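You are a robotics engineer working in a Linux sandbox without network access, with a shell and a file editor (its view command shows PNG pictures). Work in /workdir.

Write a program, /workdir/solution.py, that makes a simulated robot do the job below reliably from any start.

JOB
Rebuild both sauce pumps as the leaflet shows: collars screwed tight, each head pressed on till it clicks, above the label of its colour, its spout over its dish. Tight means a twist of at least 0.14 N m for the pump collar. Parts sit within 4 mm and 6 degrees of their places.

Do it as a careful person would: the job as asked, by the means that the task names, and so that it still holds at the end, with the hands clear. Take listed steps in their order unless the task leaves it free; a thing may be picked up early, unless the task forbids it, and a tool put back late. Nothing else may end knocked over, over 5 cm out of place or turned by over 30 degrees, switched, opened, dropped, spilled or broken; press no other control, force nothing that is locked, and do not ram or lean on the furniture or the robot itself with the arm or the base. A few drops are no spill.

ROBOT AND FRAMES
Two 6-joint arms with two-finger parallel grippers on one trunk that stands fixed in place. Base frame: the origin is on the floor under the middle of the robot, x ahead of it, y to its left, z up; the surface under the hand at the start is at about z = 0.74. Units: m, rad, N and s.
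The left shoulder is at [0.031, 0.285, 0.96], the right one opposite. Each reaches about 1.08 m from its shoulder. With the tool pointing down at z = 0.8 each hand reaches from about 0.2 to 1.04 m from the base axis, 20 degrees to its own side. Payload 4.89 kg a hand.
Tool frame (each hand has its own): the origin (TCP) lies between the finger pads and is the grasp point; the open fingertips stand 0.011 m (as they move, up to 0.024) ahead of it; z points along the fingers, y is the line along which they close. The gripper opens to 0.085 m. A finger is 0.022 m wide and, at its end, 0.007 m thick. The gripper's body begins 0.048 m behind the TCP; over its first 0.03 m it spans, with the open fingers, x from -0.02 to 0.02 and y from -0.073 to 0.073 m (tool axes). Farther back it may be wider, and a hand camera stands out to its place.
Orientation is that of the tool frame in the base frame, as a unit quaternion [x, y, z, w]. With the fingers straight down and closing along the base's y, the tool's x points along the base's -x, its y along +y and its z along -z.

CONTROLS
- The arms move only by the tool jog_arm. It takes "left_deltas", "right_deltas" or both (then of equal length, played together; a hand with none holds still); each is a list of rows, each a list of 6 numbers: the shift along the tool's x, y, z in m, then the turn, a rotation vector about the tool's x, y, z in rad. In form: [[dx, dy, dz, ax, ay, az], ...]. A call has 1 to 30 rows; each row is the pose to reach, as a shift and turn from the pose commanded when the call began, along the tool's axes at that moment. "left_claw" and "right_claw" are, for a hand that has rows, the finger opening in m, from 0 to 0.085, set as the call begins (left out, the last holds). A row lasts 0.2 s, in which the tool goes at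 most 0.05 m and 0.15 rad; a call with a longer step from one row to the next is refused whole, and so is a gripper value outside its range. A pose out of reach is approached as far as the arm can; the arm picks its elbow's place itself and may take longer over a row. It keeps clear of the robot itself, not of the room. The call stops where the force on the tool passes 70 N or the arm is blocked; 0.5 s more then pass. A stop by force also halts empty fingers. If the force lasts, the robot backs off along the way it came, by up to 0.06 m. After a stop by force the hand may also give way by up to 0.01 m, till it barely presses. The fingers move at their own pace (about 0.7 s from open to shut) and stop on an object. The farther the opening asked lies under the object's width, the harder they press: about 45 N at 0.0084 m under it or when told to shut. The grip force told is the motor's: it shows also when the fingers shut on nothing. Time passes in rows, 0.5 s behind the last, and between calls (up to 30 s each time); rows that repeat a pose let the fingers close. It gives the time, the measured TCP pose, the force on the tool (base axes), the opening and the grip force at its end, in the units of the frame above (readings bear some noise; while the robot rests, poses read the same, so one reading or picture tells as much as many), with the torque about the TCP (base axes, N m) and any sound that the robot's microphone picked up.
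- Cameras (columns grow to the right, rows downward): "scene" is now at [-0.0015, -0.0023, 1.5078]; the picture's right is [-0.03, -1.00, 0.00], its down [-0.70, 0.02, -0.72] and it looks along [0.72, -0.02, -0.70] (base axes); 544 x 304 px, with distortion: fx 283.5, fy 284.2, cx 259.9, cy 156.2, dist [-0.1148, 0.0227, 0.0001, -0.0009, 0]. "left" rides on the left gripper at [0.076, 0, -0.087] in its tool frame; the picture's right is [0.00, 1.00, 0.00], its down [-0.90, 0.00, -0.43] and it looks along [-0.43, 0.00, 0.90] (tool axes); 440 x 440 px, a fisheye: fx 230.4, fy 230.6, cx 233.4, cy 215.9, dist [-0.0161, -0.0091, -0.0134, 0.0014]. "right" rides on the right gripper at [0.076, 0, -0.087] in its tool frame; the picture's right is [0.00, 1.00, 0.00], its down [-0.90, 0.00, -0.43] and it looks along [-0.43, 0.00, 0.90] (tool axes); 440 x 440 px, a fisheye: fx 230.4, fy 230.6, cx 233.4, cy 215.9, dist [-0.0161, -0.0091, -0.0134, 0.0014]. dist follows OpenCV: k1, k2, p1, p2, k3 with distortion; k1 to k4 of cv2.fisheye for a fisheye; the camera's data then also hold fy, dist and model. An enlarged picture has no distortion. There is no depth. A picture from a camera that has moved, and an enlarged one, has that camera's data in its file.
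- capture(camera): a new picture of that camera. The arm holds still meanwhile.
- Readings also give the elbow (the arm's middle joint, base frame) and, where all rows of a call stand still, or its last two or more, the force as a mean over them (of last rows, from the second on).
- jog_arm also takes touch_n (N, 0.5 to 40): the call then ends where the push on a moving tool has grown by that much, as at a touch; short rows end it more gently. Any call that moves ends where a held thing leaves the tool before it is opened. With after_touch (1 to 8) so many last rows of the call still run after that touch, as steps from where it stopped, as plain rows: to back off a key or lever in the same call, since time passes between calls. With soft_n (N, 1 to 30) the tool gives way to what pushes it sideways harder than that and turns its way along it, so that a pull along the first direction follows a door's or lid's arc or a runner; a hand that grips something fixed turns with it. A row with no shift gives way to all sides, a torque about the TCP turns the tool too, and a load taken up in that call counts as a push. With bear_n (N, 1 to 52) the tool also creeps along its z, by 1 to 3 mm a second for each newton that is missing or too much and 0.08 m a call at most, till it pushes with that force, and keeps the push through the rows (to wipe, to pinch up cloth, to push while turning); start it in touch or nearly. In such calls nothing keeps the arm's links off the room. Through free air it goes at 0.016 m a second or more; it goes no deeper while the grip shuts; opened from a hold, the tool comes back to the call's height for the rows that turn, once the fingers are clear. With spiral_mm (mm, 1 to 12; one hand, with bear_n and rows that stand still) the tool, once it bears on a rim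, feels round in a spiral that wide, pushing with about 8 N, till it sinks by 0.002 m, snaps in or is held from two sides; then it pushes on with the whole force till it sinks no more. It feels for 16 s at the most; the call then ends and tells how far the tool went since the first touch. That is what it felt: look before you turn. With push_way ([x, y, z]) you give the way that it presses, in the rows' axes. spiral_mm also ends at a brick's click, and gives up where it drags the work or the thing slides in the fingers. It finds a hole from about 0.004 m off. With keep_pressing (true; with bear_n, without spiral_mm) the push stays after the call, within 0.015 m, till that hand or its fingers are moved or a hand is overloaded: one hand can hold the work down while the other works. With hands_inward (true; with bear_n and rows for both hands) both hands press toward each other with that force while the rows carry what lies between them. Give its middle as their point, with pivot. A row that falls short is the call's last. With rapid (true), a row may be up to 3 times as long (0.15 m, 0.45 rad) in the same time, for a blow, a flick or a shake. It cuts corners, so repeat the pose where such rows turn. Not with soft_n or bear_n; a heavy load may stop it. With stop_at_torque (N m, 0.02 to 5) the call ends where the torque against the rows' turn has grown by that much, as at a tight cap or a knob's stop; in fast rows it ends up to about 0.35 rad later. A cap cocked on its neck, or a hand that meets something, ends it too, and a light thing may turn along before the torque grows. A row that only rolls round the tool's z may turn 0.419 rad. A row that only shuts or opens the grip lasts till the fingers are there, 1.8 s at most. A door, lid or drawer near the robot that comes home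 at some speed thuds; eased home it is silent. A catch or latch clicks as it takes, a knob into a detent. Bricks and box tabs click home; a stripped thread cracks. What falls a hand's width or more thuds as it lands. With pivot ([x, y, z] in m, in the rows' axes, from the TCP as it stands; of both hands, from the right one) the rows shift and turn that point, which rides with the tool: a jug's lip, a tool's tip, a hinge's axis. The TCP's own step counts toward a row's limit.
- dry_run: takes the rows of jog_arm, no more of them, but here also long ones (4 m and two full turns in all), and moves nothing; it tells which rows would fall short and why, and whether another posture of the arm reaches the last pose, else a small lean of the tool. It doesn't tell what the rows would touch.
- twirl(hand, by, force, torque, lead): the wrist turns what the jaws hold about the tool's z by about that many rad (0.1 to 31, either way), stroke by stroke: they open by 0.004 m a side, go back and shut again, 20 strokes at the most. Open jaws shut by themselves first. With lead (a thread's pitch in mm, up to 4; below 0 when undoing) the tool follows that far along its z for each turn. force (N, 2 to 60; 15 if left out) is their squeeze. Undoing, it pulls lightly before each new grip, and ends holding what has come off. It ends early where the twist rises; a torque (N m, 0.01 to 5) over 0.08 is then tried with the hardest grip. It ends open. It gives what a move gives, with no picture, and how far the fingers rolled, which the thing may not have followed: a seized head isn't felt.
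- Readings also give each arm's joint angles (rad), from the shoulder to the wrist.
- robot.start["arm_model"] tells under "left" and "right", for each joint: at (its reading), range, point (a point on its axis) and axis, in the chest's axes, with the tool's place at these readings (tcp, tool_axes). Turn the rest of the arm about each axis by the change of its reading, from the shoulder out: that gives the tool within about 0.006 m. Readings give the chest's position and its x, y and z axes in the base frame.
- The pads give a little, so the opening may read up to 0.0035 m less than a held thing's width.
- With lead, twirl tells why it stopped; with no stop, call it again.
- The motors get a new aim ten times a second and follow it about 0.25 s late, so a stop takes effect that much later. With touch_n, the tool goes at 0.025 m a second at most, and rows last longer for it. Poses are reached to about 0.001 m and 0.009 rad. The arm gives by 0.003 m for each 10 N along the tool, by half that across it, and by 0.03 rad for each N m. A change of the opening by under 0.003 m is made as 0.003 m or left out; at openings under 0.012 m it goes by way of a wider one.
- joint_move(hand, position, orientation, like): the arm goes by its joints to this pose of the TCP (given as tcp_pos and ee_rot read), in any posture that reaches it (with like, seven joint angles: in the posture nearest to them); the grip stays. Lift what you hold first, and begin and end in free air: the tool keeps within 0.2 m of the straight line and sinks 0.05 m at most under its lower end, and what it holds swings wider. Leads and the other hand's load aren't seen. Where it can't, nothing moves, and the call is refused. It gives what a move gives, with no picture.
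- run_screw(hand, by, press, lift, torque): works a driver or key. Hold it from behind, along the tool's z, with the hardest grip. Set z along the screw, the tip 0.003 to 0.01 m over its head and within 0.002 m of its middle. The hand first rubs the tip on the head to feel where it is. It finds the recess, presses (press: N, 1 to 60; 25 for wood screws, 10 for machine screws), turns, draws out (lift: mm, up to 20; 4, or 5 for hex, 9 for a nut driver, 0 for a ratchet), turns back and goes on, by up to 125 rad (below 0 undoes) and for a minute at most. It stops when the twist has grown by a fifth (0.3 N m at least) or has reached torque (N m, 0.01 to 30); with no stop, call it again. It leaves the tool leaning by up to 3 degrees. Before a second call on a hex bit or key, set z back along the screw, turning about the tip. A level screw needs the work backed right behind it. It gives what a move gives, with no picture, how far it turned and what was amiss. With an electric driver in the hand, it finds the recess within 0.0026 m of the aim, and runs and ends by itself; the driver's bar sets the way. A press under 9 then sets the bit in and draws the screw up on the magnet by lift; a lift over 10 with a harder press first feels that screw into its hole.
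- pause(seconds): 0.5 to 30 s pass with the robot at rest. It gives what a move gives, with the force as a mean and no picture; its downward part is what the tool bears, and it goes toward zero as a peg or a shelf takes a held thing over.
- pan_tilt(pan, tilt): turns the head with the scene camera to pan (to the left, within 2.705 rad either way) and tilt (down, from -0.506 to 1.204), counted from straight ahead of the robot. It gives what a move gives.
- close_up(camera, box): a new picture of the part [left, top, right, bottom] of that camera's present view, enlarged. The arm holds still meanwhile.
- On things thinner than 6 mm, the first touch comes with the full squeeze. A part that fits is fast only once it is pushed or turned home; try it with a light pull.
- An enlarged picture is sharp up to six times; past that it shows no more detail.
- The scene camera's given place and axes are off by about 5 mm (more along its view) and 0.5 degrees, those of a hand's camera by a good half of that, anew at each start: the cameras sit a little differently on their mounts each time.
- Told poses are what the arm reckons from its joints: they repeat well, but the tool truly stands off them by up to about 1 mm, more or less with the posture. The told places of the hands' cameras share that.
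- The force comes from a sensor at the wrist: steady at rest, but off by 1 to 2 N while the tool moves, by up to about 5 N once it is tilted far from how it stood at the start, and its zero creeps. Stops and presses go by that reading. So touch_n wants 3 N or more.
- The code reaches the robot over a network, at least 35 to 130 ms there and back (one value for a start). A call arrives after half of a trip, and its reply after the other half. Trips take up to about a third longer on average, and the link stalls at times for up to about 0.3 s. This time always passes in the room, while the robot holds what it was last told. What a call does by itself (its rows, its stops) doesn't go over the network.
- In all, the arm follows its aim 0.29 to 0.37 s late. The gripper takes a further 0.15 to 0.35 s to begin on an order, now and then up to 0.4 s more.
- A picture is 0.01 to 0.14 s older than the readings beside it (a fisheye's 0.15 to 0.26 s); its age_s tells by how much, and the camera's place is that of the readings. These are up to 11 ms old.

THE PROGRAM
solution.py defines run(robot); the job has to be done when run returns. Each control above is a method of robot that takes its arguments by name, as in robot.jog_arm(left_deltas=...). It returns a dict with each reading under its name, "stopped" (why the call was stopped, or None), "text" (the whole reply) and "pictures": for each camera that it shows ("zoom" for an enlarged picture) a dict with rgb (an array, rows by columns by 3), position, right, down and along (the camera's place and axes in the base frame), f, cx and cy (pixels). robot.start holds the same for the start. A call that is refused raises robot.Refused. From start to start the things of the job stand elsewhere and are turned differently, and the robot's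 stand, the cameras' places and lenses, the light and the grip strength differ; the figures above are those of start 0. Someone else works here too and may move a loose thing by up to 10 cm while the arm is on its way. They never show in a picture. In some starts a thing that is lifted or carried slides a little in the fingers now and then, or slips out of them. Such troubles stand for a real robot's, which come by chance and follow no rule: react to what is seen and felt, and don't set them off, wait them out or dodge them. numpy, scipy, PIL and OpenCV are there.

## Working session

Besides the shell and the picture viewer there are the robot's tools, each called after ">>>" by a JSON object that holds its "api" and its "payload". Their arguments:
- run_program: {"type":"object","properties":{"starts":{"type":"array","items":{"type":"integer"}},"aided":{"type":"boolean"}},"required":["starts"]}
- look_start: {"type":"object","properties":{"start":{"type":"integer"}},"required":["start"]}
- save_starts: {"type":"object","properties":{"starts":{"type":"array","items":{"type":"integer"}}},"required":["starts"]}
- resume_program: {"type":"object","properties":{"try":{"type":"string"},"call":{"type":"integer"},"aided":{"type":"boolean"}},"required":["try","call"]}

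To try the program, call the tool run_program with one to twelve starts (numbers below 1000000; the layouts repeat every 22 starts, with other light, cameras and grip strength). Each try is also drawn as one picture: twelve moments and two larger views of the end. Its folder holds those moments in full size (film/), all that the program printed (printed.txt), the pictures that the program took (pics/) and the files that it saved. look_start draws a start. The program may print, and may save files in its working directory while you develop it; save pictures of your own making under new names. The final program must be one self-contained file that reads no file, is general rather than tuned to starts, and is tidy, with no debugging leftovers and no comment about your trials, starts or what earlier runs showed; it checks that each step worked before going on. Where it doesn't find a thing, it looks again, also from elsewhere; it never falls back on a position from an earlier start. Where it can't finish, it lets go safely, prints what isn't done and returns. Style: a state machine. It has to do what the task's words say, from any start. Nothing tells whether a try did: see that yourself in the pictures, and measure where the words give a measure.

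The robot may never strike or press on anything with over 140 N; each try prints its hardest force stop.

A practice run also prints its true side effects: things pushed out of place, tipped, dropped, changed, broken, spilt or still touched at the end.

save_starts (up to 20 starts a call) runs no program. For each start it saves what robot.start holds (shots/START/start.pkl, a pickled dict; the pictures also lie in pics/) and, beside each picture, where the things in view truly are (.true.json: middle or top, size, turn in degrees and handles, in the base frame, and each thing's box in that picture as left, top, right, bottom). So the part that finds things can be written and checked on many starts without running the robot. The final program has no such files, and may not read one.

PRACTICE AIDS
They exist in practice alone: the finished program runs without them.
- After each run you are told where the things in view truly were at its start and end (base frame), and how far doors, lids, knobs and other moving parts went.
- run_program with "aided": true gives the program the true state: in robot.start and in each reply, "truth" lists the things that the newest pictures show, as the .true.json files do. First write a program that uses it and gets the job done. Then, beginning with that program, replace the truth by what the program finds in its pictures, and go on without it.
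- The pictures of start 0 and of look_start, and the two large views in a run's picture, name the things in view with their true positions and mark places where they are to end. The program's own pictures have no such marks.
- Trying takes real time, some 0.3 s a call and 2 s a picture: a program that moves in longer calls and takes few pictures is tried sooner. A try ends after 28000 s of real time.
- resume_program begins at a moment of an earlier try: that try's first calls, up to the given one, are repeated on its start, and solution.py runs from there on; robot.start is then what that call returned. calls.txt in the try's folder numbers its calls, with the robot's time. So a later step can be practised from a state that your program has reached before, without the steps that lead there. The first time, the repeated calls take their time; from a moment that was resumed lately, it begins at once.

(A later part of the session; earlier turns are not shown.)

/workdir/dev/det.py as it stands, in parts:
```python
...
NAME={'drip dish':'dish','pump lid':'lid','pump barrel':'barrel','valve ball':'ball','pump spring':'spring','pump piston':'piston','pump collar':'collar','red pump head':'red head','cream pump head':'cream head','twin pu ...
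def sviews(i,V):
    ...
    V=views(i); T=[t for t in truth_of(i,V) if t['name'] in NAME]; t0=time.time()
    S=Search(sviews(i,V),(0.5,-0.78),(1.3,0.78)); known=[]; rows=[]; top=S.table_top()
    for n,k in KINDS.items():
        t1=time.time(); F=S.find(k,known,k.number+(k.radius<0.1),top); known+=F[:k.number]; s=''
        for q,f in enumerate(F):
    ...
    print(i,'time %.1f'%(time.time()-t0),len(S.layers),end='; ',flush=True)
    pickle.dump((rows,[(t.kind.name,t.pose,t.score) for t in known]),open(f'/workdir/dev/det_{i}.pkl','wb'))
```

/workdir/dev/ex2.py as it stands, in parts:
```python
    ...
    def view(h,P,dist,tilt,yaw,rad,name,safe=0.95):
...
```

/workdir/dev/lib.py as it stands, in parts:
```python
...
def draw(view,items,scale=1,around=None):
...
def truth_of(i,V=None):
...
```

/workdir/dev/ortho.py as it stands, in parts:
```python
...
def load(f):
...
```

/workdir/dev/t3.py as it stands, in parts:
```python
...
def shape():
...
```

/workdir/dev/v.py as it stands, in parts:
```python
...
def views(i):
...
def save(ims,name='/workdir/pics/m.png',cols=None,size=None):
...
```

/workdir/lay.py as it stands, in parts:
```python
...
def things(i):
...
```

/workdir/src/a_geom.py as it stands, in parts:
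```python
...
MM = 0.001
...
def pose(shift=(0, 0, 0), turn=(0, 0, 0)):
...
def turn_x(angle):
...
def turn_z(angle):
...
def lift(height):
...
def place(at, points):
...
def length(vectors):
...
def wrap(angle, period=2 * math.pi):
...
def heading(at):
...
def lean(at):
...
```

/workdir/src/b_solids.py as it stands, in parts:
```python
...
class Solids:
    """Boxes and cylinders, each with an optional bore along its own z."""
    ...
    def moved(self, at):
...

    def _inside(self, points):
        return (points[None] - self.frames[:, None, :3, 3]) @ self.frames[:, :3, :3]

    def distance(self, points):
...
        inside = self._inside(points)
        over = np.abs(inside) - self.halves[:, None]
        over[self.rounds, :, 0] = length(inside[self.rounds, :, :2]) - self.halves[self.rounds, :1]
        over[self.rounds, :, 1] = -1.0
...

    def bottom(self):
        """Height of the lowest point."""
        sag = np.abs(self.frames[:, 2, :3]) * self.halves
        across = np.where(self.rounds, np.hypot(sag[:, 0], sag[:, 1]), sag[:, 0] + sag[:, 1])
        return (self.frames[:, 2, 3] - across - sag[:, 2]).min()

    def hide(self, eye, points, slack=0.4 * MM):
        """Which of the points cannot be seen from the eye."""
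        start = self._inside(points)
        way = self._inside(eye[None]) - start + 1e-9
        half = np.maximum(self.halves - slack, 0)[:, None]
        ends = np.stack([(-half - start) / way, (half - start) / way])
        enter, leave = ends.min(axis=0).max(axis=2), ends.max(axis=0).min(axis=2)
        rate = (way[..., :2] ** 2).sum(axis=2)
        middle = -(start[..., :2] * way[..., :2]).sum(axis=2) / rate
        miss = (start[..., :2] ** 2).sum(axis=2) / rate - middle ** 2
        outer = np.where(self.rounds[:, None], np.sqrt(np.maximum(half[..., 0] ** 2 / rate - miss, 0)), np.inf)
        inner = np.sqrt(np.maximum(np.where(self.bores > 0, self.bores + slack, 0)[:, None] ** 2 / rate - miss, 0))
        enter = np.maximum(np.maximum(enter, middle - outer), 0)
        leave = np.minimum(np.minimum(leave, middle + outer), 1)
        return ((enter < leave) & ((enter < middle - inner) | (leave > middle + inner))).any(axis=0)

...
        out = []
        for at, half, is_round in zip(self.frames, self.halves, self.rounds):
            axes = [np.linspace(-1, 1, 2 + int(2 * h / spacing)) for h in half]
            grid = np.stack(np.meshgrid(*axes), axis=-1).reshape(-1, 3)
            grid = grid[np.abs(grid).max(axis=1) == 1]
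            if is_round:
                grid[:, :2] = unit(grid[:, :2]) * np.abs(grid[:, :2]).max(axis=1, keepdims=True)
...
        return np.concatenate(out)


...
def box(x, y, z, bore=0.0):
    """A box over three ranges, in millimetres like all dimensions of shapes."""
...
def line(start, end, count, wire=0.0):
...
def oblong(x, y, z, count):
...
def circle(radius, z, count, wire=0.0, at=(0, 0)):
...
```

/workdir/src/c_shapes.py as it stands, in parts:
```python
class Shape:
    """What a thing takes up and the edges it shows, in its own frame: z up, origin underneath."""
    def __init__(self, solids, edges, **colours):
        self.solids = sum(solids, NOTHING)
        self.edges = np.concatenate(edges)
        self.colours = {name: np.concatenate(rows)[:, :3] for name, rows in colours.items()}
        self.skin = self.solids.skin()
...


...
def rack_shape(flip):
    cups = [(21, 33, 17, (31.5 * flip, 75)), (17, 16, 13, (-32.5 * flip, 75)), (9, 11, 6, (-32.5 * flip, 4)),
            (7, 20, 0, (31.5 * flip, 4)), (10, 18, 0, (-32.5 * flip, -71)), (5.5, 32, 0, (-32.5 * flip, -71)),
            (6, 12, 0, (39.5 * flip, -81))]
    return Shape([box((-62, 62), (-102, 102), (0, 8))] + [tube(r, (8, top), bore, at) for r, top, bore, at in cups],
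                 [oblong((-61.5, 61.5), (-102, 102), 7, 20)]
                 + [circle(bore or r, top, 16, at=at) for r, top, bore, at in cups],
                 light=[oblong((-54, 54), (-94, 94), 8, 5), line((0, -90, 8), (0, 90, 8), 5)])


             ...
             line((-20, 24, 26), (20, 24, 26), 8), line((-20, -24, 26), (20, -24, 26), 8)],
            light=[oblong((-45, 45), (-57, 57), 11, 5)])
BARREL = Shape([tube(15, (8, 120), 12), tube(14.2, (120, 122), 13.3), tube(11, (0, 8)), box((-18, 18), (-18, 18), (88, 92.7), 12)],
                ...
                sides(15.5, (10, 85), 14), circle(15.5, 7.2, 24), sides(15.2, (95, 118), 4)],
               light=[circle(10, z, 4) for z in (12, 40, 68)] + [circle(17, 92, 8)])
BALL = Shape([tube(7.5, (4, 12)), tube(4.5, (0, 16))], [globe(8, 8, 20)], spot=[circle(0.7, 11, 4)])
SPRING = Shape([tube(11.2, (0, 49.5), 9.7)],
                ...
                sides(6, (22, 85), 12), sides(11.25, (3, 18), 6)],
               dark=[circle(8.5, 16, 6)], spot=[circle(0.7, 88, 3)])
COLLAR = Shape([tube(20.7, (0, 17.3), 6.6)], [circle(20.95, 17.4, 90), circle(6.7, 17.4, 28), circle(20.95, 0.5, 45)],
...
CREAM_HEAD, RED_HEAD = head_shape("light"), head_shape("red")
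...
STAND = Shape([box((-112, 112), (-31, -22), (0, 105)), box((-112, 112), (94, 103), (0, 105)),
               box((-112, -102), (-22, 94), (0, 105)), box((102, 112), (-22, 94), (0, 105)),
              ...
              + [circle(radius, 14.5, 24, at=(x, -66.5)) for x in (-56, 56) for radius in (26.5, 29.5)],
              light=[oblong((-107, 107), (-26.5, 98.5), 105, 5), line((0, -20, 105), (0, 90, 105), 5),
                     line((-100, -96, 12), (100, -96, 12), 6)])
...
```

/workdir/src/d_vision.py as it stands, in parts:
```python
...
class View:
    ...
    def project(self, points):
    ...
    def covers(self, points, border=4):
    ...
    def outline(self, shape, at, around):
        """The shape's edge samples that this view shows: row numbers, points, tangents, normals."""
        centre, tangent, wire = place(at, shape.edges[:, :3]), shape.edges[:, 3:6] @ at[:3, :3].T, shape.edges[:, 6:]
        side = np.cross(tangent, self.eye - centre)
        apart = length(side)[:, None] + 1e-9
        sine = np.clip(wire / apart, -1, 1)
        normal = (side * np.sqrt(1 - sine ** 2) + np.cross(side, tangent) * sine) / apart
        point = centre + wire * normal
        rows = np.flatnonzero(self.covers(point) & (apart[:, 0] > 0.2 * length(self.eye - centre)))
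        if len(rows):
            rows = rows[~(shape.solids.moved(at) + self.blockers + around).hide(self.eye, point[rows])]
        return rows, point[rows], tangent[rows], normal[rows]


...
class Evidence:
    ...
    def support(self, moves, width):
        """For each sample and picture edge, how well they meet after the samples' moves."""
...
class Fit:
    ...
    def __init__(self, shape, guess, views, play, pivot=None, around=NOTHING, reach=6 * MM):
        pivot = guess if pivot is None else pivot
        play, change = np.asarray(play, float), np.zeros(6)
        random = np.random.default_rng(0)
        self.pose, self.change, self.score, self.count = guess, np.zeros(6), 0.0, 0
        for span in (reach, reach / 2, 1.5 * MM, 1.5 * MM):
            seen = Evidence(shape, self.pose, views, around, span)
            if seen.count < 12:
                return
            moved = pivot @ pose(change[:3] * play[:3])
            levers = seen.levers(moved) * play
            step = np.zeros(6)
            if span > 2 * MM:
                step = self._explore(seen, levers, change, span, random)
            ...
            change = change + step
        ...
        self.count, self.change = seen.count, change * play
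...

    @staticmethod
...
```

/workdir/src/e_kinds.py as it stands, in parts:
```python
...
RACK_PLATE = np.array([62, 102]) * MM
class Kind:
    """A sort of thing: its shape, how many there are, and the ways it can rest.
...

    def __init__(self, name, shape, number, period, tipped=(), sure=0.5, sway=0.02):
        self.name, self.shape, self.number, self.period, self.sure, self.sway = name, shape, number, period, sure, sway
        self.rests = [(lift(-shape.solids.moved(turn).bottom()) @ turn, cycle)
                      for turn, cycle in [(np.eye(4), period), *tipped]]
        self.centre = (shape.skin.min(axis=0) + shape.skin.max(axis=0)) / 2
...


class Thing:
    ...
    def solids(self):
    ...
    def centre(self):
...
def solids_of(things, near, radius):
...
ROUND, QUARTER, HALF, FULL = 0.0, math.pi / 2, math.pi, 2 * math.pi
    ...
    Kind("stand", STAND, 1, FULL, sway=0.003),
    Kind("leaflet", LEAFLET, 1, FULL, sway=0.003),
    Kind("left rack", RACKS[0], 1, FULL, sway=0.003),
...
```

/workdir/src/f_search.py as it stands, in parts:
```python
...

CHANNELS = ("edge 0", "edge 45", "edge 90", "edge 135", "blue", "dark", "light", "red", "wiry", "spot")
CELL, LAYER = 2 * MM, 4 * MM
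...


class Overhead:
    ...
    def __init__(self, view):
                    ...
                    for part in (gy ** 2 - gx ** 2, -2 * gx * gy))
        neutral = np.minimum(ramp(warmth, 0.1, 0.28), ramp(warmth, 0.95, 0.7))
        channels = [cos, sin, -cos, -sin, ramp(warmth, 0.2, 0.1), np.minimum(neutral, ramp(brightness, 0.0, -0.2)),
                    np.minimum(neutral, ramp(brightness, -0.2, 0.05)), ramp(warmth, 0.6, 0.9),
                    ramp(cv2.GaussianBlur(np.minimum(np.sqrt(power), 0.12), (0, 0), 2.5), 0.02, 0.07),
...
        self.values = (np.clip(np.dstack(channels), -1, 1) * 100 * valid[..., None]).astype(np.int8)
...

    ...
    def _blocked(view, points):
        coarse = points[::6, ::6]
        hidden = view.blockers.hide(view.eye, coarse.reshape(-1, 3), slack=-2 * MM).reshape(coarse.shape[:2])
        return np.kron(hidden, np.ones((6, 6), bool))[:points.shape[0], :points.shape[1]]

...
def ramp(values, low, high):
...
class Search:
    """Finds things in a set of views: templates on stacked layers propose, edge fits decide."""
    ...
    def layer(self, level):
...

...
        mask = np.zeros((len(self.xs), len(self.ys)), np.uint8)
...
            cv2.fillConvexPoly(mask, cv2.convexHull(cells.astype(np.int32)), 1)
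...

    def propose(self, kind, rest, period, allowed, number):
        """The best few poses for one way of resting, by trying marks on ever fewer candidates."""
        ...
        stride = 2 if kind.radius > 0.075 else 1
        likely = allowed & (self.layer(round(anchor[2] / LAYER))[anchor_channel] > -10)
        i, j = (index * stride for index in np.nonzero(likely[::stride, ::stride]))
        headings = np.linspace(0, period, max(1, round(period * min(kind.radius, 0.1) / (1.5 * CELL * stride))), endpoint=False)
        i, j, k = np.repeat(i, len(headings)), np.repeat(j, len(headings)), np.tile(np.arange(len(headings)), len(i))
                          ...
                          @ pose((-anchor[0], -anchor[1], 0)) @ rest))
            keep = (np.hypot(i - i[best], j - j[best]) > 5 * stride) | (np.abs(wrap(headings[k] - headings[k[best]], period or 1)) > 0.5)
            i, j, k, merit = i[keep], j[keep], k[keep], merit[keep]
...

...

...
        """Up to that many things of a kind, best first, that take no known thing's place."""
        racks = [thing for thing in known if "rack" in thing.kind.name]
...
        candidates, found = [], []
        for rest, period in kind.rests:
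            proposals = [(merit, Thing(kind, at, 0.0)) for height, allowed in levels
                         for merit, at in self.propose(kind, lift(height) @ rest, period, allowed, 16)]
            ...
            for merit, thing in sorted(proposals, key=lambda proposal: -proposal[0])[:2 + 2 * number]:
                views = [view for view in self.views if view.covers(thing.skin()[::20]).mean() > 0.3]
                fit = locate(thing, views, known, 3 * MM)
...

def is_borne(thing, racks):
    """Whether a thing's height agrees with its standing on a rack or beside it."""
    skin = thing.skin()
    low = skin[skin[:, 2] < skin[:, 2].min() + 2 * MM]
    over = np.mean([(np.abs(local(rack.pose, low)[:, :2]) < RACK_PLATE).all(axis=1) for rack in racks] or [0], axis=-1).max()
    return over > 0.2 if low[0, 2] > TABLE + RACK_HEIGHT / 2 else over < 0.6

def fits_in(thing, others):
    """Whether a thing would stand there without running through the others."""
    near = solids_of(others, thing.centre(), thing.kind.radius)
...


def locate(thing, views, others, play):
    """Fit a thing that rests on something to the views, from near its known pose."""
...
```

```bash
cd /workdir && python - <<'E'
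s=open('src/b_solids.py').read()
a=s.index('        """Signed distance'); b=s.index('    def bottom')
s=s[:a]+'''        """Signed distance of each point from the nearest solid, with the bores taken as filled."""
        inside = self._inside(points)
        over = np.abs(inside) - self.halves[:, None]
        over[self.rounds, :, 0] = length(inside[self.rounds, :, :2]) - self.halves[self.rounds, :1]
        over[self.rounds, :, 1] = -1.0
        return (length(np.maximum(over, 0)) + np.minimum(over.max(axis=2), 0)).min(axis=0, initial=1.0)

'''+s[b:]
s=s.replace('''    def skin(self, spacing=4 * MM):
        """Points spread over the outer surfaces."""''','''    def skin(self, spacing=4 * MM, inset=0.0):
        """Points spread over the outer surfaces, or just inside them."""''').replace("out.append(place(at, grid * half))","out.append(place(at, grid * np.maximum(half - inset, 0)))")
open('src/b_solids.py','w').write(s)

s=open('src/c_shapes.py').read()
s=s.replace("        self.skin = self.solids.skin()\n","        self.skin = self.solids.skin()\n        self.core = self.solids.skin(7 * MM, 2.5 * MM)\n")
s=s.replace("light=[circle(1.5, 10, 4)])","spot=[circle(0.7, 11, 4)])").replace("light=[circle(1.5, 87, 3)]","spot=[circle(0.7, 88, 3)]")
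a=s.index("LEAFLET = "); b=s.index("STAND = ")
s=s[:a]+'''LEAFLET = Shape([box((-210, 210), (0, 3), (3, 297)).moved(turn_x(-0.47)), box((-210, 210), (137, 195), (0, 265))],
                [line((-210, 0, 2), (210, 0, 2), 40)] + [line((x, 0, 2), (x, 60, 120), 8) for x in (-210, 210)],
                light=[line((-210, y, 2 * y), (210, y, 2 * y), 7) for y in (5, 40)],
                blue=[line((-210, -8, 0), (210, -8, 0), 7)] + [line((x, 0, 0), (x, 30, 0), 5) for x in (-222, 222)])
'''+s[b:]
open('src/c_shapes.py','w').write(s)

s=open('src/d_vision.py').read()
s=s.replace('''        self.score = float(seen.support(levers @ step, np.maximum(0.35 * MM, 0.9 * seen.pixel)).max(axis=1).mean())
''','''        width = np.maximum(0.35 * MM, 0.7 * seen.pixel)
        hit, *misses = seen.support(levers @ step + np.array([[0], [-4], [-3], [3], [4]]) * width, width).max(axis=2).mean(axis=1)
        self.score = float(hit - 0.6 * np.mean(misses))
''')
open('src/d_vision.py','w').write(s)

s=open('src/f_search.py').read()
s=s.replace('"dark", "light", "red", "wiry")','"blue", "dark", "light", "red", "wiry", "spot")')
s=s.replace("channels = [cos, sin, -cos, -sin, np.minimum(neutral","channels = [cos, sin, -cos, -sin, ramp(warmth, 0.2, 0.1), np.minimum(neutral")
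s=s.replace("(0, 0), 2.5), 0.02, 0.07)]","(0, 0), 2.5), 0.02, 0.07),\n                    ramp(cv2.GaussianBlur(brightness, (0, 0), 1.5) - cv2.dilate(cv2.GaussianBlur(brightness, (0, 0), 1.0), RING), -0.1, 0.15)]")
s=s.replace("CELL, LAYER = 2 * MM, 4 * MM\n","CELL, LAYER = 2 * MM, 4 * MM\nRING = cv2.circle(np.zeros((15, 15), np.uint8), (7, 7), 7, 1)\n")
s=s.replace('''    def find(self, kind, known, number):''','''    def table_top(self):
        """The outline of the blue table top."""
        blue = cv2.morphologyEx((self.layer(0)[CHANNELS.index("blue")] > 30).astype(np.uint8), cv2.MORPH_OPEN, np.ones((7, 7)))
        cells = cv2.convexHull(np.argwhere(blue).astype(np.int32))[:, 0]
        return cells * CELL + (self.xs[0], self.ys[0])

    def find(self, kind, known, number, top):''')
s=s.replace('''    def footprint(self, things):
        """The cells that lie under any of the things."""
        mask = np.zeros((len(self.xs), len(self.ys)), np.uint8)
        for thing in things:
            cells = (thing.skin()[:, 1::-1] - (self.ys[0], self.xs[0])) / CELL
            cv2.fillConvexPoly(mask, cv2.convexHull(cells.astype(np.int32)), 1)
        return mask
''','''    def footprint(self, clouds, margin):
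        """The cells that lie under any of the clouds of points, grown or shrunk by a margin."""
        mask = np.zeros((len(self.xs), len(self.ys)), np.uint8)
        for cloud in clouds:
            cells = (cloud[:, 1::-1] - (self.ys[0], self.xs[0])) / CELL
            cv2.fillConvexPoly(mask, cv2.convexHull(cells.astype(np.int32)), 1)
        return (cv2.dilate if margin > 0 else cv2.erode)(mask, np.ones((1 + 2 * round(abs(margin) / CELL),) * 2)) > 0
''')
a=s.index("        free = cv2.erode"); b=s.index("        candidates, found = [], []")
s=s[:a]+'''        large = [thing.skin() for thing in known if thing.kind.radius > 0.075 and thing not in racks]
        free = self.footprint([top], 0.025) & ~self.footprint(large, -0.008)
        levels = [(0.0, free), (RACK_HEIGHT, free & self.footprint([rack.skin() for rack in racks], 0.04))]
'''+s[b:]
a=s.index("    near = solids_of(others, thing.centre(), thing.kind.radius)"); b=s.index("def locate")
s=s[:a]+'''    near = solids_of(others, thing.centre(), thing.kind.radius)
    return (near.distance(place(thing.pose, thing.shape.core)) < 0).mean() < 0.08


'''+s[b:]
open('src/f_search.py','w').write(s)
s=open('dev/det.py').read()
s=s.replace("known=[]; rows=[]","known=[]; rows=[]; top=S.table_top()").replace("S.find(k,known,k.number+1)","S.find(k,known,k.number+(k.radius<0.1),top)")
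open('dev/det.py','w').write(s)
E
cd dev; cat > detall.sh <<'E'
(OMP_NUM_THREADS=1 python det.py 0 1 2 3 4 5 6 7 8 9 & OMP_NUM_THREADS=1 python det.py 10 11 12 13 14 15 16 17 18 19; wait) | tail -c 300; echo; python detsum.py
E
bash detall.sh
```

```text
6; 1 time 17.1 26; 11 time 16.7 26; 12 time 16.3 26; 2 time 17.1 26; 13 time 14.9 26; 3 time 14.6 26; 14 time 13.0 26; 4 time 15.1 26; 15 time 13.8 26; 5 time 16.2 26; 16 time 13.0 26; 6 time 13.2 26; 17 time 14.6 26; 7 time 14.0 26; 18 time 13.9 26; 8 time 16.0 26; 19 time 13.6 26; 9 time 13.4 26; 
stand      n=20 true min 0.47@10 med 0.55 (fit 0.38/0.48 merit 0.51/0.60) dmax 2.6 | next max 0.00@0 (fit 0.00 merit 0.00) med 0.00
leaflet    n=20 true min 0.30@8 med 0.67 (fit 0.00/0.54 merit 0.60/0.77) dmax 0.0 | next max 0.00@0 (fit 0.00 merit 0.00) med 0.00
left rack  n=20 true min 0.41@17 med 0.46 (fit 0.26/0.33 merit 0.55/0.59) dmax 0.0 | next max 0.00@0 (fit 0.00 merit 0.00) med 0.00
right rack n=20 true min 0.37@8 med 0.46 (fit 0.29/0.33 merit 0.42/0.58) dmax 0.0 | next max 0.00@0 (fit 0.00 merit 0.00) med 0.00
lid        n=40 true min 0.56@17 med 0.65 (fit 0.44/0.60 merit 0.60/0.71) dmax 2.5 | next max 0.49@13 (fit 0.54 merit 0.49) med 0.43
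red head   n=19 true min 0.48@17 med 0.56 (fit 0.33/0.45 merit 0.55/0.66) dmax 3.7 | next max 0.49@0 (fit 0.41 merit 0.59) med 0.42
      BAD 9 [ 7.95  0.44  0.3   0.58  0.68 -0.17  0.76  0.06] True
barrel     n=39 true min 0.41@0 med 0.53 (fit 0.28/0.45 merit 0.53/0.60) dmax 2.7 | next max 0.42@11 (fit 0.34 merit 0.53) med 0.40
      BAD 6 [553.32   0.4    0.27   0.54   0.56   0.63   0.76   1.54] True
cream head n=17 true min 0.50@15 med 0.59 (fit 0.39/0.52 merit 0.57/0.66) dmax 4.4 | next max 0.59@7 (fit 0.52 merit 0.69) med 0.41
      BAD 7 [417.38   0.59   0.65   0.53   0.94   0.06   0.76   1.26] True
      BAD 11 [549.55   0.57   0.61   0.53   0.96  -0.15   0.76   1.26] True
      BAD 17 [450.23   0.58   0.61   0.55   0.99   0.     0.76   1.23] True
dish       n=40 true min 0.48@18 med 0.57 (fit 0.30/0.43 merit 0.59/0.71) dmax 2.5 | next max 0.43@18 (fit 0.25 merit 0.65) med 0.39
collar     n=40 true min 0.34@11 med 0.67 (fit 0.42/0.63 merit 0.26/0.69) dmax 2.0 | next max 0.27@6 (fit 0.16 merit 0.38) med 0.05
piston     n=36 true min 0.34@16 med 0.45 (fit 0.36/0.52 merit 0.21/0.38) dmax 3.1 | next max 0.32@15 (fit 0.37 merit 0.35) med 0.22
      BAD 0 [322.86   0.28   0.31   0.25   1.29  -0.48   0.75   1.64] True
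      BAD 12 [381.56   0.22   0.2    0.24   1.12  -0.39   0.78   0.  ] True
      BAD 12 [429.66   0.21   0.14   0.28   1.05   0.     0.75   1.64] True
      BAD 13 [190.71   0.18   0.17   0.2    0.73   0.47   0.76   1.64] True
spring     n=29 true min 0.44@17 med 0.48 (fit 0.31/0.39 merit 0.48/0.58) dmax 2.9 | next max 0.49@4 (fit 0.50 merit 0.60) med 0.42
      BAD 2 [486.74   0.51   0.42   0.59   0.94   0.72   0.75   1.57] True
      BAD 4 [258.5    0.52   0.48   0.56   0.96   0.72   0.75   1.57] True
      BAD 5 [494.46   0.45   0.36   0.55   0.95   0.72   0.75   1.57] True
      BAD 6 [522.73   0.5    0.47   0.53   0.95   0.72   0.75   1.58] True
      BAD 7 [327.02   0.41   0.41   0.42   0.94   0.66   0.75   1.57] True
      BAD 8 [472.91   0.52   0.48   0.56   0.96   0.72   0.75   1.57] True
      BAD 11 [349.26   0.53   0.59   0.46   0.98  -0.04   0.75   1.57] True
      BAD 12 [481.7    0.37   0.3    0.43   0.97   0.58   0.75   1.58] True
      BAD 13 [321.5    0.5    0.41   0.6    0.96   0.72   0.75   1.58] True
      BAD 17 [296.44   0.54   0.66   0.42   1.01   0.01   0.75   1.57] True
      BAD 18 [373.76   0.46   0.48   0.45   0.96   0.72   0.75   1.57] True
ball       n=39 true min 0.26@12 med 0.49 (fit 0.24/0.32 merit 0.22/0.63) dmax 5.3 | next max 0.36@14 (fit 0.63 merit 0.21) med 0.22
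      BAD 3 [537.79   0.42   0.6    0.23   1.29  -0.69   0.75   0.  ] True
```

```bash
cd /workdir && python - <<'E'
s=open('src/c_shapes.py').read()
s=s.replace("dark=[circle(8.5, 16, 6)], spot=[circle(0.7, 88, 3)]","dark=[circle(8.5, 14, 6)], light=[circle(1.5, 87, 3)]")
open('src/c_shapes.py','w').write(s)
s=open('src/d_vision.py').read()
s=s.replace("self.score = float(hit - 0.6 * np.mean(misses))","self.score = float(hit - 0.6 * np.mean(misses)) * min(1.0, seen.count / (0.5 * len(shape.edges)))")
open('src/d_vision.py','w').write(s)
s=open('src/f_search.py').read()
s=s.replace('''        cells = cv2.convexHull(np.argwhere(blue).astype(np.int32))[:, 0]
''','''        labels = cv2.connectedComponents(blue)[1]
        sizes = np.bincount(labels[labels > 0])
        cells = cv2.convexHull(np.argwhere(sizes[labels] > sizes.max() / 10).astype(np.int32))[:, 0]
''')
s=s.replace("likely = allowed & (self.layer(round(anchor[2] / LAYER))[anchor_channel] > -10)","likely = allowed & (self.layer(round(anchor[2] / LAYER))[anchor_channel] > (-30 if period else -101))")
open('src/f_search.py','w').write(s)
E
cd dev; bash detall.sh | tail -n +2; cat > showdet.py <<'E'
from det import *
# usage: start x y  ...
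a=sys.argv[1:]; ims=[]
for q in range(0,len(a),3):
    i=int(a[q]); P=np.array([float(a[q+1]),float(a[q+2]),0.76]); V=views(i); K=pickle.load(open(f'det_{i}.pkl','rb'))[1]
    vs=sorted([v for v in sviews(i,V) if v.covers(P)],key=lambda v:length(v.project(P)-220))[:2]
    for v in vs:
        im=draw(v,[(KINDS[n].shape,T,(0,255,0)) for n,T,s in K],scale=3); u=(v.project(P)*3).astype(int); im=cv2.copyMakeBorder(im,200,200,200,200,0)
        im=im[u[1]+40:u[1]+360,u[0]+40:u[0]+360].copy(); cv2.putText(im,str(i),(4,16),0,0.6,(255,0,0),2); ims.append(im)
save(ims,cols=min(6,len(ims)),size=280)
E
```

```text
stand      n=20 true min 0.47@10 med 0.55 (fit 0.38/0.48 merit 0.51/0.60) dmax 2.6 | next max 0.00@0 (fit 0.00 merit 0.00) med 0.00
leaflet    n=20 true min 0.30@8 med 0.67 (fit 0.00/0.54 merit 0.60/0.77) dmax 0.0 | next max 0.00@0 (fit 0.00 merit 0.00) med 0.00
left rack  n=20 true min 0.41@17 med 0.46 (fit 0.26/0.33 merit 0.55/0.59) dmax 0.0 | next max 0.00@0 (fit 0.00 merit 0.00) med 0.00
right rack n=20 true min 0.37@8 med 0.46 (fit 0.29/0.33 merit 0.42/0.58) dmax 0.0 | next max 0.00@0 (fit 0.00 merit 0.00) med 0.00
lid        n=40 true min 0.56@17 med 0.65 (fit 0.44/0.60 merit 0.60/0.71) dmax 2.5 | next max 0.49@13 (fit 0.54 merit 0.49) med 0.43
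red head   n=19 true min 0.48@17 med 0.56 (fit 0.33/0.45 merit 0.55/0.66) dmax 3.7 | next max 0.49@0 (fit 0.41 merit 0.59) med 0.42
      BAD 9 [ 7.95  0.44  0.3   0.58  0.68 -0.17  0.76  0.06] True
barrel     n=39 true min 0.41@0 med 0.53 (fit 0.28/0.45 merit 0.53/0.60) dmax 2.7 | next max 0.42@11 (fit 0.34 merit 0.53) med 0.40
      BAD 6 [553.32   0.4    0.27   0.54   0.56   0.63   0.76   1.54] True
cream head n=20 true min 0.47@17 med 0.59 (fit 0.33/0.52 merit 0.57/0.66) dmax 4.4 | next max 0.46@3 (fit 0.37 merit 0.60) med 0.39
dish       n=40 true min 0.48@18 med 0.57 (fit 0.30/0.43 merit 0.59/0.71) dmax 2.5 | next max 0.43@18 (fit 0.25 merit 0.65) med 0.39
collar     n=40 true min 0.46@11 med 0.67 (fit 0.42/0.63 merit 0.37/0.69) dmax 2.0 | next max 0.27@6 (fit 0.16 merit 0.38) med 0.06
piston     n=40 true min 0.42@17 med 0.50 (fit 0.37/0.52 merit 0.43/0.48) dmax 3.2 | next max 0.32@8 (fit 0.33 merit 0.48) med 0.26
spring     n=31 true min 0.41@17 med 0.48 (fit 0.31/0.39 merit 0.48/0.58) dmax 2.9 | next max 0.49@4 (fit 0.45 merit 0.60) med 0.42
      BAD 2 [486.74   0.51   0.42   0.59   0.94   0.72   0.75   1.57] True
      BAD 4 [258.5    0.52   0.48   0.56   0.96   0.72   0.75   1.57] True
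      BAD 5 [494.46   0.45   0.36   0.55   0.95   0.72   0.75   1.57] True
      BAD 6 [522.73   0.5    0.47   0.53   0.95   0.72   0.75   1.58] True
      BAD 7 [327.02   0.41   0.41   0.42   0.94   0.66   0.75   1.57] True
      BAD 8 [472.91   0.52   0.48   0.56   0.96   0.72   0.75   1.57] True
      BAD 11 [349.26   0.42   0.38   0.46   0.98  -0.04   0.75   1.57] True
      BAD 13 [321.5    0.5    0.41   0.6    0.96   0.72   0.75   1.58] True
      BAD 18 [373.76   0.46   0.48   0.45   0.96   0.72   0.75   1.57] True
ball       n=39 true min 0.26@12 med 0.49 (fit 0.24/0.32 merit 0.22/0.63) dmax 5.3 | next max 0.36@3 (fit 0.51 merit 0.21) med 0.23
      BAD 3 [537.79   0.42   0.6    0.23   1.29  -0.69   0.75   0.  ] True
```

```bash
cd /workdir/dev && python - <<'E'
from det import *
for i,n in ((3,'ball'),(12,'ball'),(6,'barrel'),(9,'red head'),(11,'spring'),(7,'spring')):
    print(i,n,[t['centre'] for t in truth_of(i) if NAME.get(t['name'])==n])
V=views(2); S=Search(sviews(2,V),(0.5,-0.78),(1.3,0.78)); print(S.table_top().min(0),S.table_top().max(0))
E
python showdet.py 3 0.834 -0.393 12 0.887 -0.458 6 0.63 -0.26 9 0.68 -0.17 11 0.98 -0.04 2 0.94 0.72 && echo ok
```

```text
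3 ball [[0.618, 0.368, 0.748], [0.834, -0.393, 0.756]]
12 ball [[0.747, 0.332, 0.748], [0.887, -0.458, 0.756]]
6 barrel [[0.627, 0.08, 0.801], [0.626, -0.262, 0.801]]
9 red head [[0.681, -0.172, 0.771]]
11 spring [[0.944, 0.311, 0.765], [0.882, -0.544, 0.751]]
7 spring [[0.944, 0.333, 0.751], [0.606, -0.028, 0.765]]
[ 0.57 -0.6 ] [1.29 0.7 ]
ok
```

View /workdir/pics/m.png

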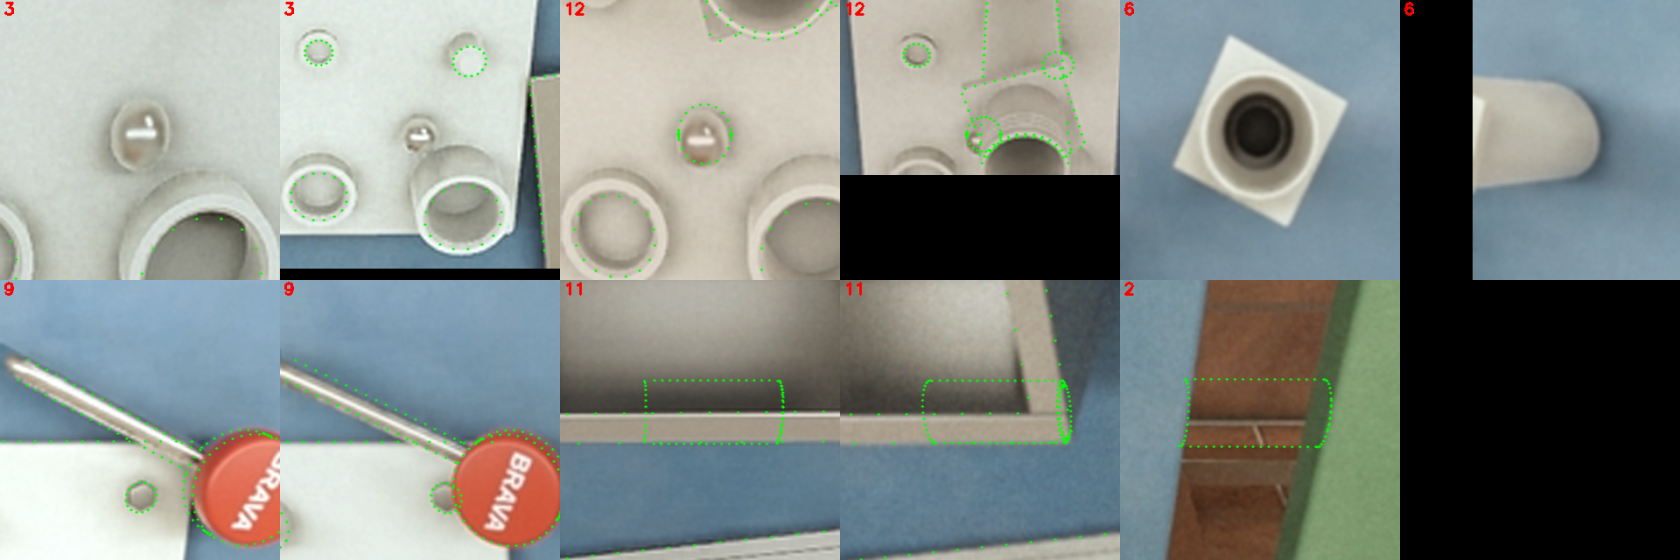

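```bash
cd /workdir && python - <<'E'
s=open('src/b_solids.py').read()
s=s.replace('''    def _inside(''','''    def grown(self, margin):
        return Solids(self.frames, np.maximum(self.halves + margin, 0), self.rounds,
                      np.where(self.bores > 0, self.bores - margin, 0))

    def _inside(''')
s=s.replace("def hide(self, eye, points, slack=0.4 * MM):","def hide(self, eye, points):").replace("half = np.maximum(self.halves - slack, 0)[:, None]","half = self.halves[:, None]").replace("np.where(self.bores > 0, self.bores + slack, 0)[:, None] ** 2","self.bores[:, None] ** 2")
s=s.replace('''    def skin(self, spacing=4 * MM, inset=0.0):
        """Points spread over the outer surfaces, or just inside them."""''','''    def skin(self, spacing=4 * MM):
        """Points spread over the outer surfaces."""''').replace("out.append(place(at, grid * np.maximum(half - inset, 0)))","out.append(place(at, grid * half))")
open('src/b_solids.py','w').write(s)
s=open('src/c_shapes.py').read()
s=s.replace("self.solids.skin(7 * MM, 2.5 * MM)","self.solids.grown(-2.5 * MM).skin(7 * MM)")
s=s.replace("light=[circle(10, z, 4) for z in (12, 40, 68)] + [circle(17, 92, 8)])","light=[circle(20, 91, 4)] + [circle(13, z, 4) for z in (15, 45, 110)])")
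s=s.replace("spot=[circle(0.7, 11, 4)])","spot=[circle(3, 9, 4)])")
open('src/c_shapes.py','w').write(s)
s=open('src/d_vision.py').read()
s=s.replace("rows = rows[~(shape.solids.moved(at) + self.blockers + around).hide(self.eye, point[rows])]","solids = shape.solids.moved(at).grown(-0.4 * MM) + (self.blockers + around).grown(1.2 * MM)\n            rows = rows[~solids.hide(self.eye, point[rows])]")
open('src/d_vision.py','w').write(s)
s=open('src/f_search.py').read()
s=s.replace("view.blockers.hide(view.eye, coarse.reshape(-1, 3), slack=-2 * MM)","view.blockers.grown(2 * MM).hide(view.eye, coarse.reshape(-1, 3))")
s=s.replace("RING = cv2.circle(np.zeros((15, 15), np.uint8), (7, 7), 7, 1)\n","")
a=s.index("ramp(cv2.GaussianBlur(brightness, (0, 0), 1.5)"); b=s.index("\n",a)
s=s[:a]+"ramp(length(cv2.GaussianBlur(image, (0, 0), 2) - ground_colour), 0.05, 0.3)]"+s[b:]
s=s.replace("        neutral = np.minimum(","        ground_colour = cv2.medianBlur((image * 45).astype(np.uint8), 35) / np.float32(45)\n        neutral = np.minimum(")
a=s.index("            proposals = [(merit, Thing"); b=s.index("                views = [view for view")
s=s[:a]+'''            proposals = []
            for height, allowed in levels:
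                things = [Thing(kind, at, merit) for merit, at in self.propose(kind, lift(height) @ rest, period, allowed, 20)]
                proposals += [thing for thing in things if is_borne(thing, racks, top) and fits_in(thing, known)][:2 + number]
            for thing in proposals:
                merit = thing.score
'''+s[b:]
s=s.replace('''def is_borne(thing, racks):
    """Whether a thing's height agrees with its standing on a rack or beside it."""
''','''def inset(outline, point):
    """How far a point lies inside an outline."""
    return cv2.pointPolygonTest(outline.astype(np.float32), (float(point[0]), float(point[1])), True)


def is_borne(thing, racks, top):
    """Whether a thing is on the table, at the height for its standing on a rack or beside it."""
    if inset(top, thing.centre()) < -5 * MM:
        return False
''')
open('src/f_search.py','w').write(s)
E
cd dev; bash detall.sh | tail -n +2
```

```text
stand      n=20 true min 0.47@10 med 0.55 (fit 0.38/0.48 merit 0.51/0.60) dmax 2.6 | next max 0.00@0 (fit 0.00 merit 0.00) med 0.00
leaflet    n=20 true min 0.32@16 med 0.67 (fit 0.00/0.56 merit 0.52/0.77) dmax 0.0 | next max 0.00@0 (fit 0.00 merit 0.00) med 0.00
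left rack  n=20 true min 0.41@17 med 0.46 (fit 0.27/0.33 merit 0.55/0.59) dmax 0.0 | next max 0.00@0 (fit 0.00 merit 0.00) med 0.00
right rack n=20 true min 0.36@8 med 0.46 (fit 0.30/0.33 merit 0.42/0.58) dmax 0.0 | next max 0.00@0 (fit 0.00 merit 0.00) med 0.00
lid        n=39 true min 0.56@17 med 0.65 (fit 0.44/0.60 merit 0.60/0.71) dmax 2.5 | next max 0.50@13 (fit 0.55 merit 0.49) med 0.44
      BAD 8 [184.72   0.34   0.26   0.43   1.1   -0.19   0.75   0.01] True
red head   n=19 true min 0.47@17 med 0.56 (fit 0.33/0.45 merit 0.60/0.66) dmax 3.7 | next max 0.39@17 (fit 0.28 merit 0.50) med 0.34
      BAD 9 [ 7.29  0.45  0.31  0.58  0.68 -0.17  0.76  0.08] True
barrel     n=40 true min 0.42@12 med 0.54 (fit 0.30/0.46 merit 0.54/0.61) dmax 2.1 | next max 0.37@14 (fit 0.28 merit 0.59) med 0.35
cream head n=20 true min 0.47@17 med 0.59 (fit 0.34/0.51 merit 0.57/0.66) dmax 4.4 | next max 0.42@0 (fit 0.32 merit 0.58) med 0.38
dish       n=40 true min 0.48@18 med 0.57 (fit 0.30/0.43 merit 0.59/0.71) dmax 2.5 | next max 0.43@18 (fit 0.25 merit 0.65) med 0.39
collar     n=40 true min 0.47@11 med 0.67 (fit 0.42/0.63 merit 0.37/0.69) dmax 2.0 | next max 0.09@16 (fit 0.18 merit 0.07) med 0.07
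piston     n=40 true min 0.42@17 med 0.50 (fit 0.37/0.52 merit 0.43/0.48) dmax 3.2 | next max 0.30@15 (fit 0.26 merit 0.48) med 0.23
spring     n=40 true min 0.41@7 med 0.47 (fit 0.29/0.38 merit 0.48/0.57) dmax 2.9 | next max 0.35@15 (fit 0.27 merit 0.52) med 0.26
ball       n=37 true min 0.36@4 med 0.49 (fit 0.24/0.36 merit 0.46/0.62) dmax 4.7 | next max 0.40@14 (fit 0.40 merit 0.54) med 0.34
      BAD 3 [290.59   0.43   0.45   0.4    0.88   0.25   0.76   0.  ] True
      BAD 9 [115.27   0.4    0.41   0.39   0.88   0.45   0.76   0.  ] True
      BAD 12 [229.92   0.37   0.32   0.43   0.93   0.2    0.76   0.  ] True
```

```bash
cd /workdir/dev && python - <<'E'
from det import *
for i in range(20):
    R,K=pickle.load(open(f'det_{i}.pkl','rb'))
    n,T,s=[k for k in K if k[0]=='leaflet'][0]; print(i,T[:3,3],round(math.degrees(heading(T))),round(s,2),end=' | ')
V=views(9); S=Search(sviews(9,V),(0.5,-0.78),(1.3,0.78)); K=pickle.load(open(f'det_9.pkl','rb'))[1]; known=[Thing(KINDS[n],T,s) for n,T,s in K[:6]]
k=KINDS['red head']; print()
for h in (0,8):
  for m,at in S.propose(k,lift(h*MM)@k.rests[0][0],FULL,np.ones((len(S.xs),len(S.ys)),bool),2):
    t=Thing(k,at,m); f=locate(t,S.views,known,3*MM); print(h,round(m,2),at[:3,3]*1000,is_borne(t,known[2:4],S.table_top()),fits_in(t,known),round(f.score,2),f.pose[:3,3]*1000,lean(f.pose))
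E
python showdet.py 3 0.88 0.25 9 0.824 -0.327 9 0.88 0.45 12 0.93 0.2 8 1.06 -0.1 16 1.08 0.0
```

```text
0 [ 1.07 -0.1   0.74] -90 0.73 | 1 [ 1.   -0.04  0.74] -88 0.72 | 2 [ 1.05 -0.05  0.74] -95 0.69 | 3 [ 1.05 -0.11  0.74] -93 0.68 | 4 [1.02 0.04 0.74] -90 0.64 | 5 [1.   0.14 0.74] -95 0.55 | 6 [ 1.04 -0.05  0.74] -88 0.61 | 7 [1.03 0.04 0.74] -86 0.69 | 8 [ 0.8  -0.01  0.74] -82 0.39 | 9 [1.06 0.02 0.74] -87 0.68 | 10 [1.06 0.05 0.74] -91 0.69 | 11 [ 1.05 -0.07  0.74] -83 0.74 | 12 [ 1.11 -0.08  0.74] -86 0.42 | 13 [1.06 0.11 0.74] -88 0.71 | 14 [ 1.07 -0.04  0.74] -92 0.62 | 15 [1.07 0.03 0.74] -94 0.58 | 16 [ 1.11 -0.05  0.74] -93 0.32 | 17 [ 1.04 -0.01  0.74] -87 0.67 | 18 [ 1.06 -0.01  0.74] -96 0.68 | 19 [1.08 0.01 0.74] -92 0.65 | 
0 0.58 [ 701.3  -135.02  740.  ] True True 0.24 [ 702.38 -134.35  742.29] 0.054426314417613184
0 0.57 [ 700.53 -132.79  740.  ] True True 0.25 [ 698.85 -133.7   742.59] 0.07467000859682346
8 0.64 [ 699.18 -133.7   748.  ] False True 0.43 [ 699.9  -134.19  748.48] 0.022560696885908435
8 0.6 [ 699.21 -134.65  748.  ] False True 0.4 [ 698.47 -134.45  748.17] 0.019452151474614845
```

View /workdir/pics/m.png

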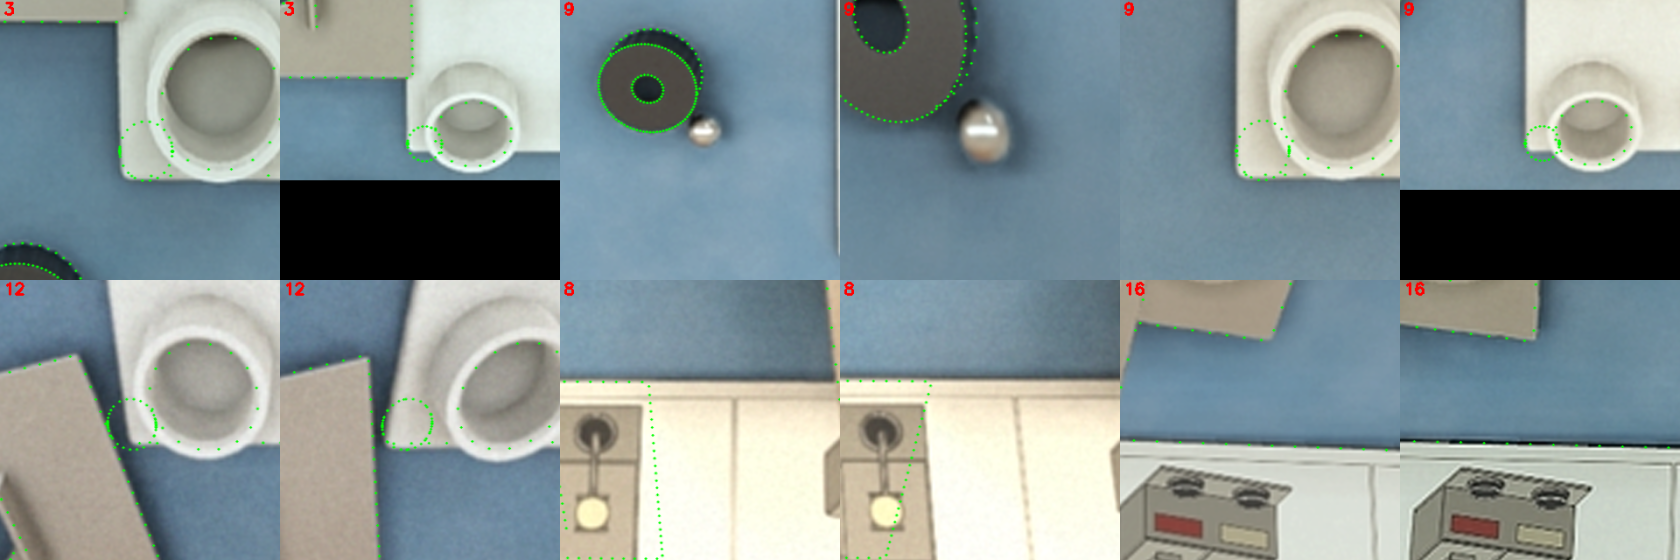

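```bash
cd /workdir && python - <<'E'
s=open('src/c_shapes.py').read()
s=s.replace("spot=[circle(3, 9, 4)])","spot=[circle(3, 9, 4)], glint=[circle(0.5, 13, 4)])")
s=s.replace("light=[oblong((-54, 54), (-94, 94), 8, 5), line((0, -90, 8), (0, 90, 8), 5)]","light=[line((0, -20, 8), (0, 60, 8), 3), oblong((-54, 54), (-94, 94), 8, 5)]")
s=s.replace("light=[oblong((-45, 45), (-57, 57), 11, 5)]","light=[circle(35, 11, 4), oblong((-45, 45), (-57, 57), 11, 4)]")
s=s.replace("light=[line((-210, y, 2 * y), (210, y, 2 * y), 7) for y in (5, 40)]","light=[line((-30, y, 2 * y), (x, y, 2 * y), 4) for y in (3, 40) for x in (210, -210)]")
s=s.replace("light=[oblong((-107, 107), (-26.5, 98.5), 105, 5), line((0, -20, 105), (0, 90, 105), 5),","light=[line((0, 0, 105), (0, 90, 105), 5), oblong((-107, 107), (-26.5, 98.5), 105, 5),")
open('src/c_shapes.py','w').write(s)
s=open('src/f_search.py').read()
s=s.replace('"wiry", "spot")','"wiry", "spot", "glint")')
s=s.replace("- ground_colour), 0.05, 0.3)]","- ground_colour), 0.05, 0.2),\n                    ramp(cv2.dilate(brightness - cv2.medianBlur(brightness, 5), np.ones((5, 5))), 0.04, 0.16)]")
s=s.replace("period * min(kind.radius, 0.1) / (1.5","period * kind.radius / (1.5")
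s=s.replace("< RACK_PLATE).all","< RACK_PLATE + 2 * MM).all").replace("return over > 0.2 if","return over > 0.05 if").replace("else over < 0.6","else over < 0.7")
s=s.replace("wrap(headings[k] - headings[k[best]], period or 1)","wrap(headings[k] - headings[k[best]], max(period, QUARTER))")
open('src/f_search.py','w').write(s)
s=open('src/e_kinds.py').read()
s=s.replace("def __init__(self, name, shape, number, period, tipped=(), sure=0.5, sway=0.02):","def __init__(self, name, shape, number, period, tipped=(), facing=0.0, sure=0.38, sway=0.02):")
s=s.replace("[(np.eye(4), period), *tipped]","[(turn_z(facing), period), *tipped]")
s=s.replace('Kind("leaflet", LEAFLET, 1, FULL, sway=0.003)','Kind("leaflet", LEAFLET, 1, QUARTER, facing=-0.75 * math.pi, sway=0.003)')
open('src/e_kinds.py','w').write(s)
s=open('dev/det.py').read()
s=s.replace("k.number+(k.radius<0.1)","k.number+1")
open('dev/det.py','w').write(s)
E
cd dev; bash detall.sh
```

```text
5; 1 time 19.5 25; 11 time 18.8 25; 12 time 17.4 25; 2 time 18.9 25; 13 time 20.0 25; 3 time 20.2 25; 14 time 17.4 25; 4 time 20.2 25; 15 time 18.8 25; 5 time 20.3 25; 16 time 18.0 25; 6 time 19.6 25; 17 time 20.2 25; 7 time 19.4 25; 18 time 18.2 25; 8 time 19.5 25; 19 time 18.3 25; 9 time 19.6 25; 
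stand      n=20 true min 0.45@10 med 0.54 (fit 0.38/0.48 merit 0.49/0.64) dmax 2.7 | next max 0.26@10 (fit 0.16 merit 0.39) med 0.24
leaflet    n=20 true min 0.40@16 med 0.67 (fit 0.00/0.55 merit 0.48/0.83) dmax 0.0 | next max 0.28@8 (fit 0.07 merit 0.50) med 0.28
left rack  n=20 true min 0.41@10 med 0.46 (fit 0.26/0.34 merit 0.53/0.60) dmax 0.0 | next max 0.34@12 (fit 0.20 merit 0.49) med 0.32
right rack n=20 true min 0.38@8 med 0.46 (fit 0.30/0.33 merit 0.46/0.60) dmax 0.0 | next max 0.24@6 (fit 0.19 merit 0.32) med 0.18
lid        n=40 true min 0.56@17 med 0.65 (fit 0.44/0.60 merit 0.61/0.71) dmax 2.6 | next max 0.35@16 (fit 0.27 merit 0.47) med 0.30
red head   n=20 true min 0.47@17 med 0.56 (fit 0.33/0.45 merit 0.60/0.66) dmax 3.7 | next max 0.39@17 (fit 0.28 merit 0.50) med 0.34
barrel     n=40 true min 0.42@12 med 0.54 (fit 0.30/0.46 merit 0.54/0.61) dmax 2.1 | next max 0.37@14 (fit 0.28 merit 0.59) med 0.35
cream head n=20 true min 0.47@17 med 0.59 (fit 0.34/0.51 merit 0.57/0.66) dmax 5.6 | next max 0.42@0 (fit 0.32 merit 0.58) med 0.36
dish       n=40 true min 0.48@18 med 0.57 (fit 0.30/0.43 merit 0.59/0.71) dmax 2.5 | next max 0.43@18 (fit 0.25 merit 0.65) med 0.39
collar     n=40 true min 0.47@11 med 0.67 (fit 0.42/0.63 merit 0.37/0.69) dmax 2.0 | next max 0.10@19 (fit 0.18 merit 0.10) med 0.08
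piston     n=40 true min 0.42@17 med 0.50 (fit 0.37/0.52 merit 0.43/0.48) dmax 3.2 | next max 0.31@16 (fit 0.26 merit 0.48) med 0.24
spring     n=40 true min 0.41@7 med 0.47 (fit 0.29/0.38 merit 0.48/0.57) dmax 2.9 | next max 0.35@15 (fit 0.27 merit 0.52) med 0.26
ball       n=40 true min 0.33@4 med 0.50 (fit 0.17/0.34 merit 0.44/0.65) dmax 5.8 | next max 0.35@19 (fit 0.43 merit 0.39) med 0.25
```

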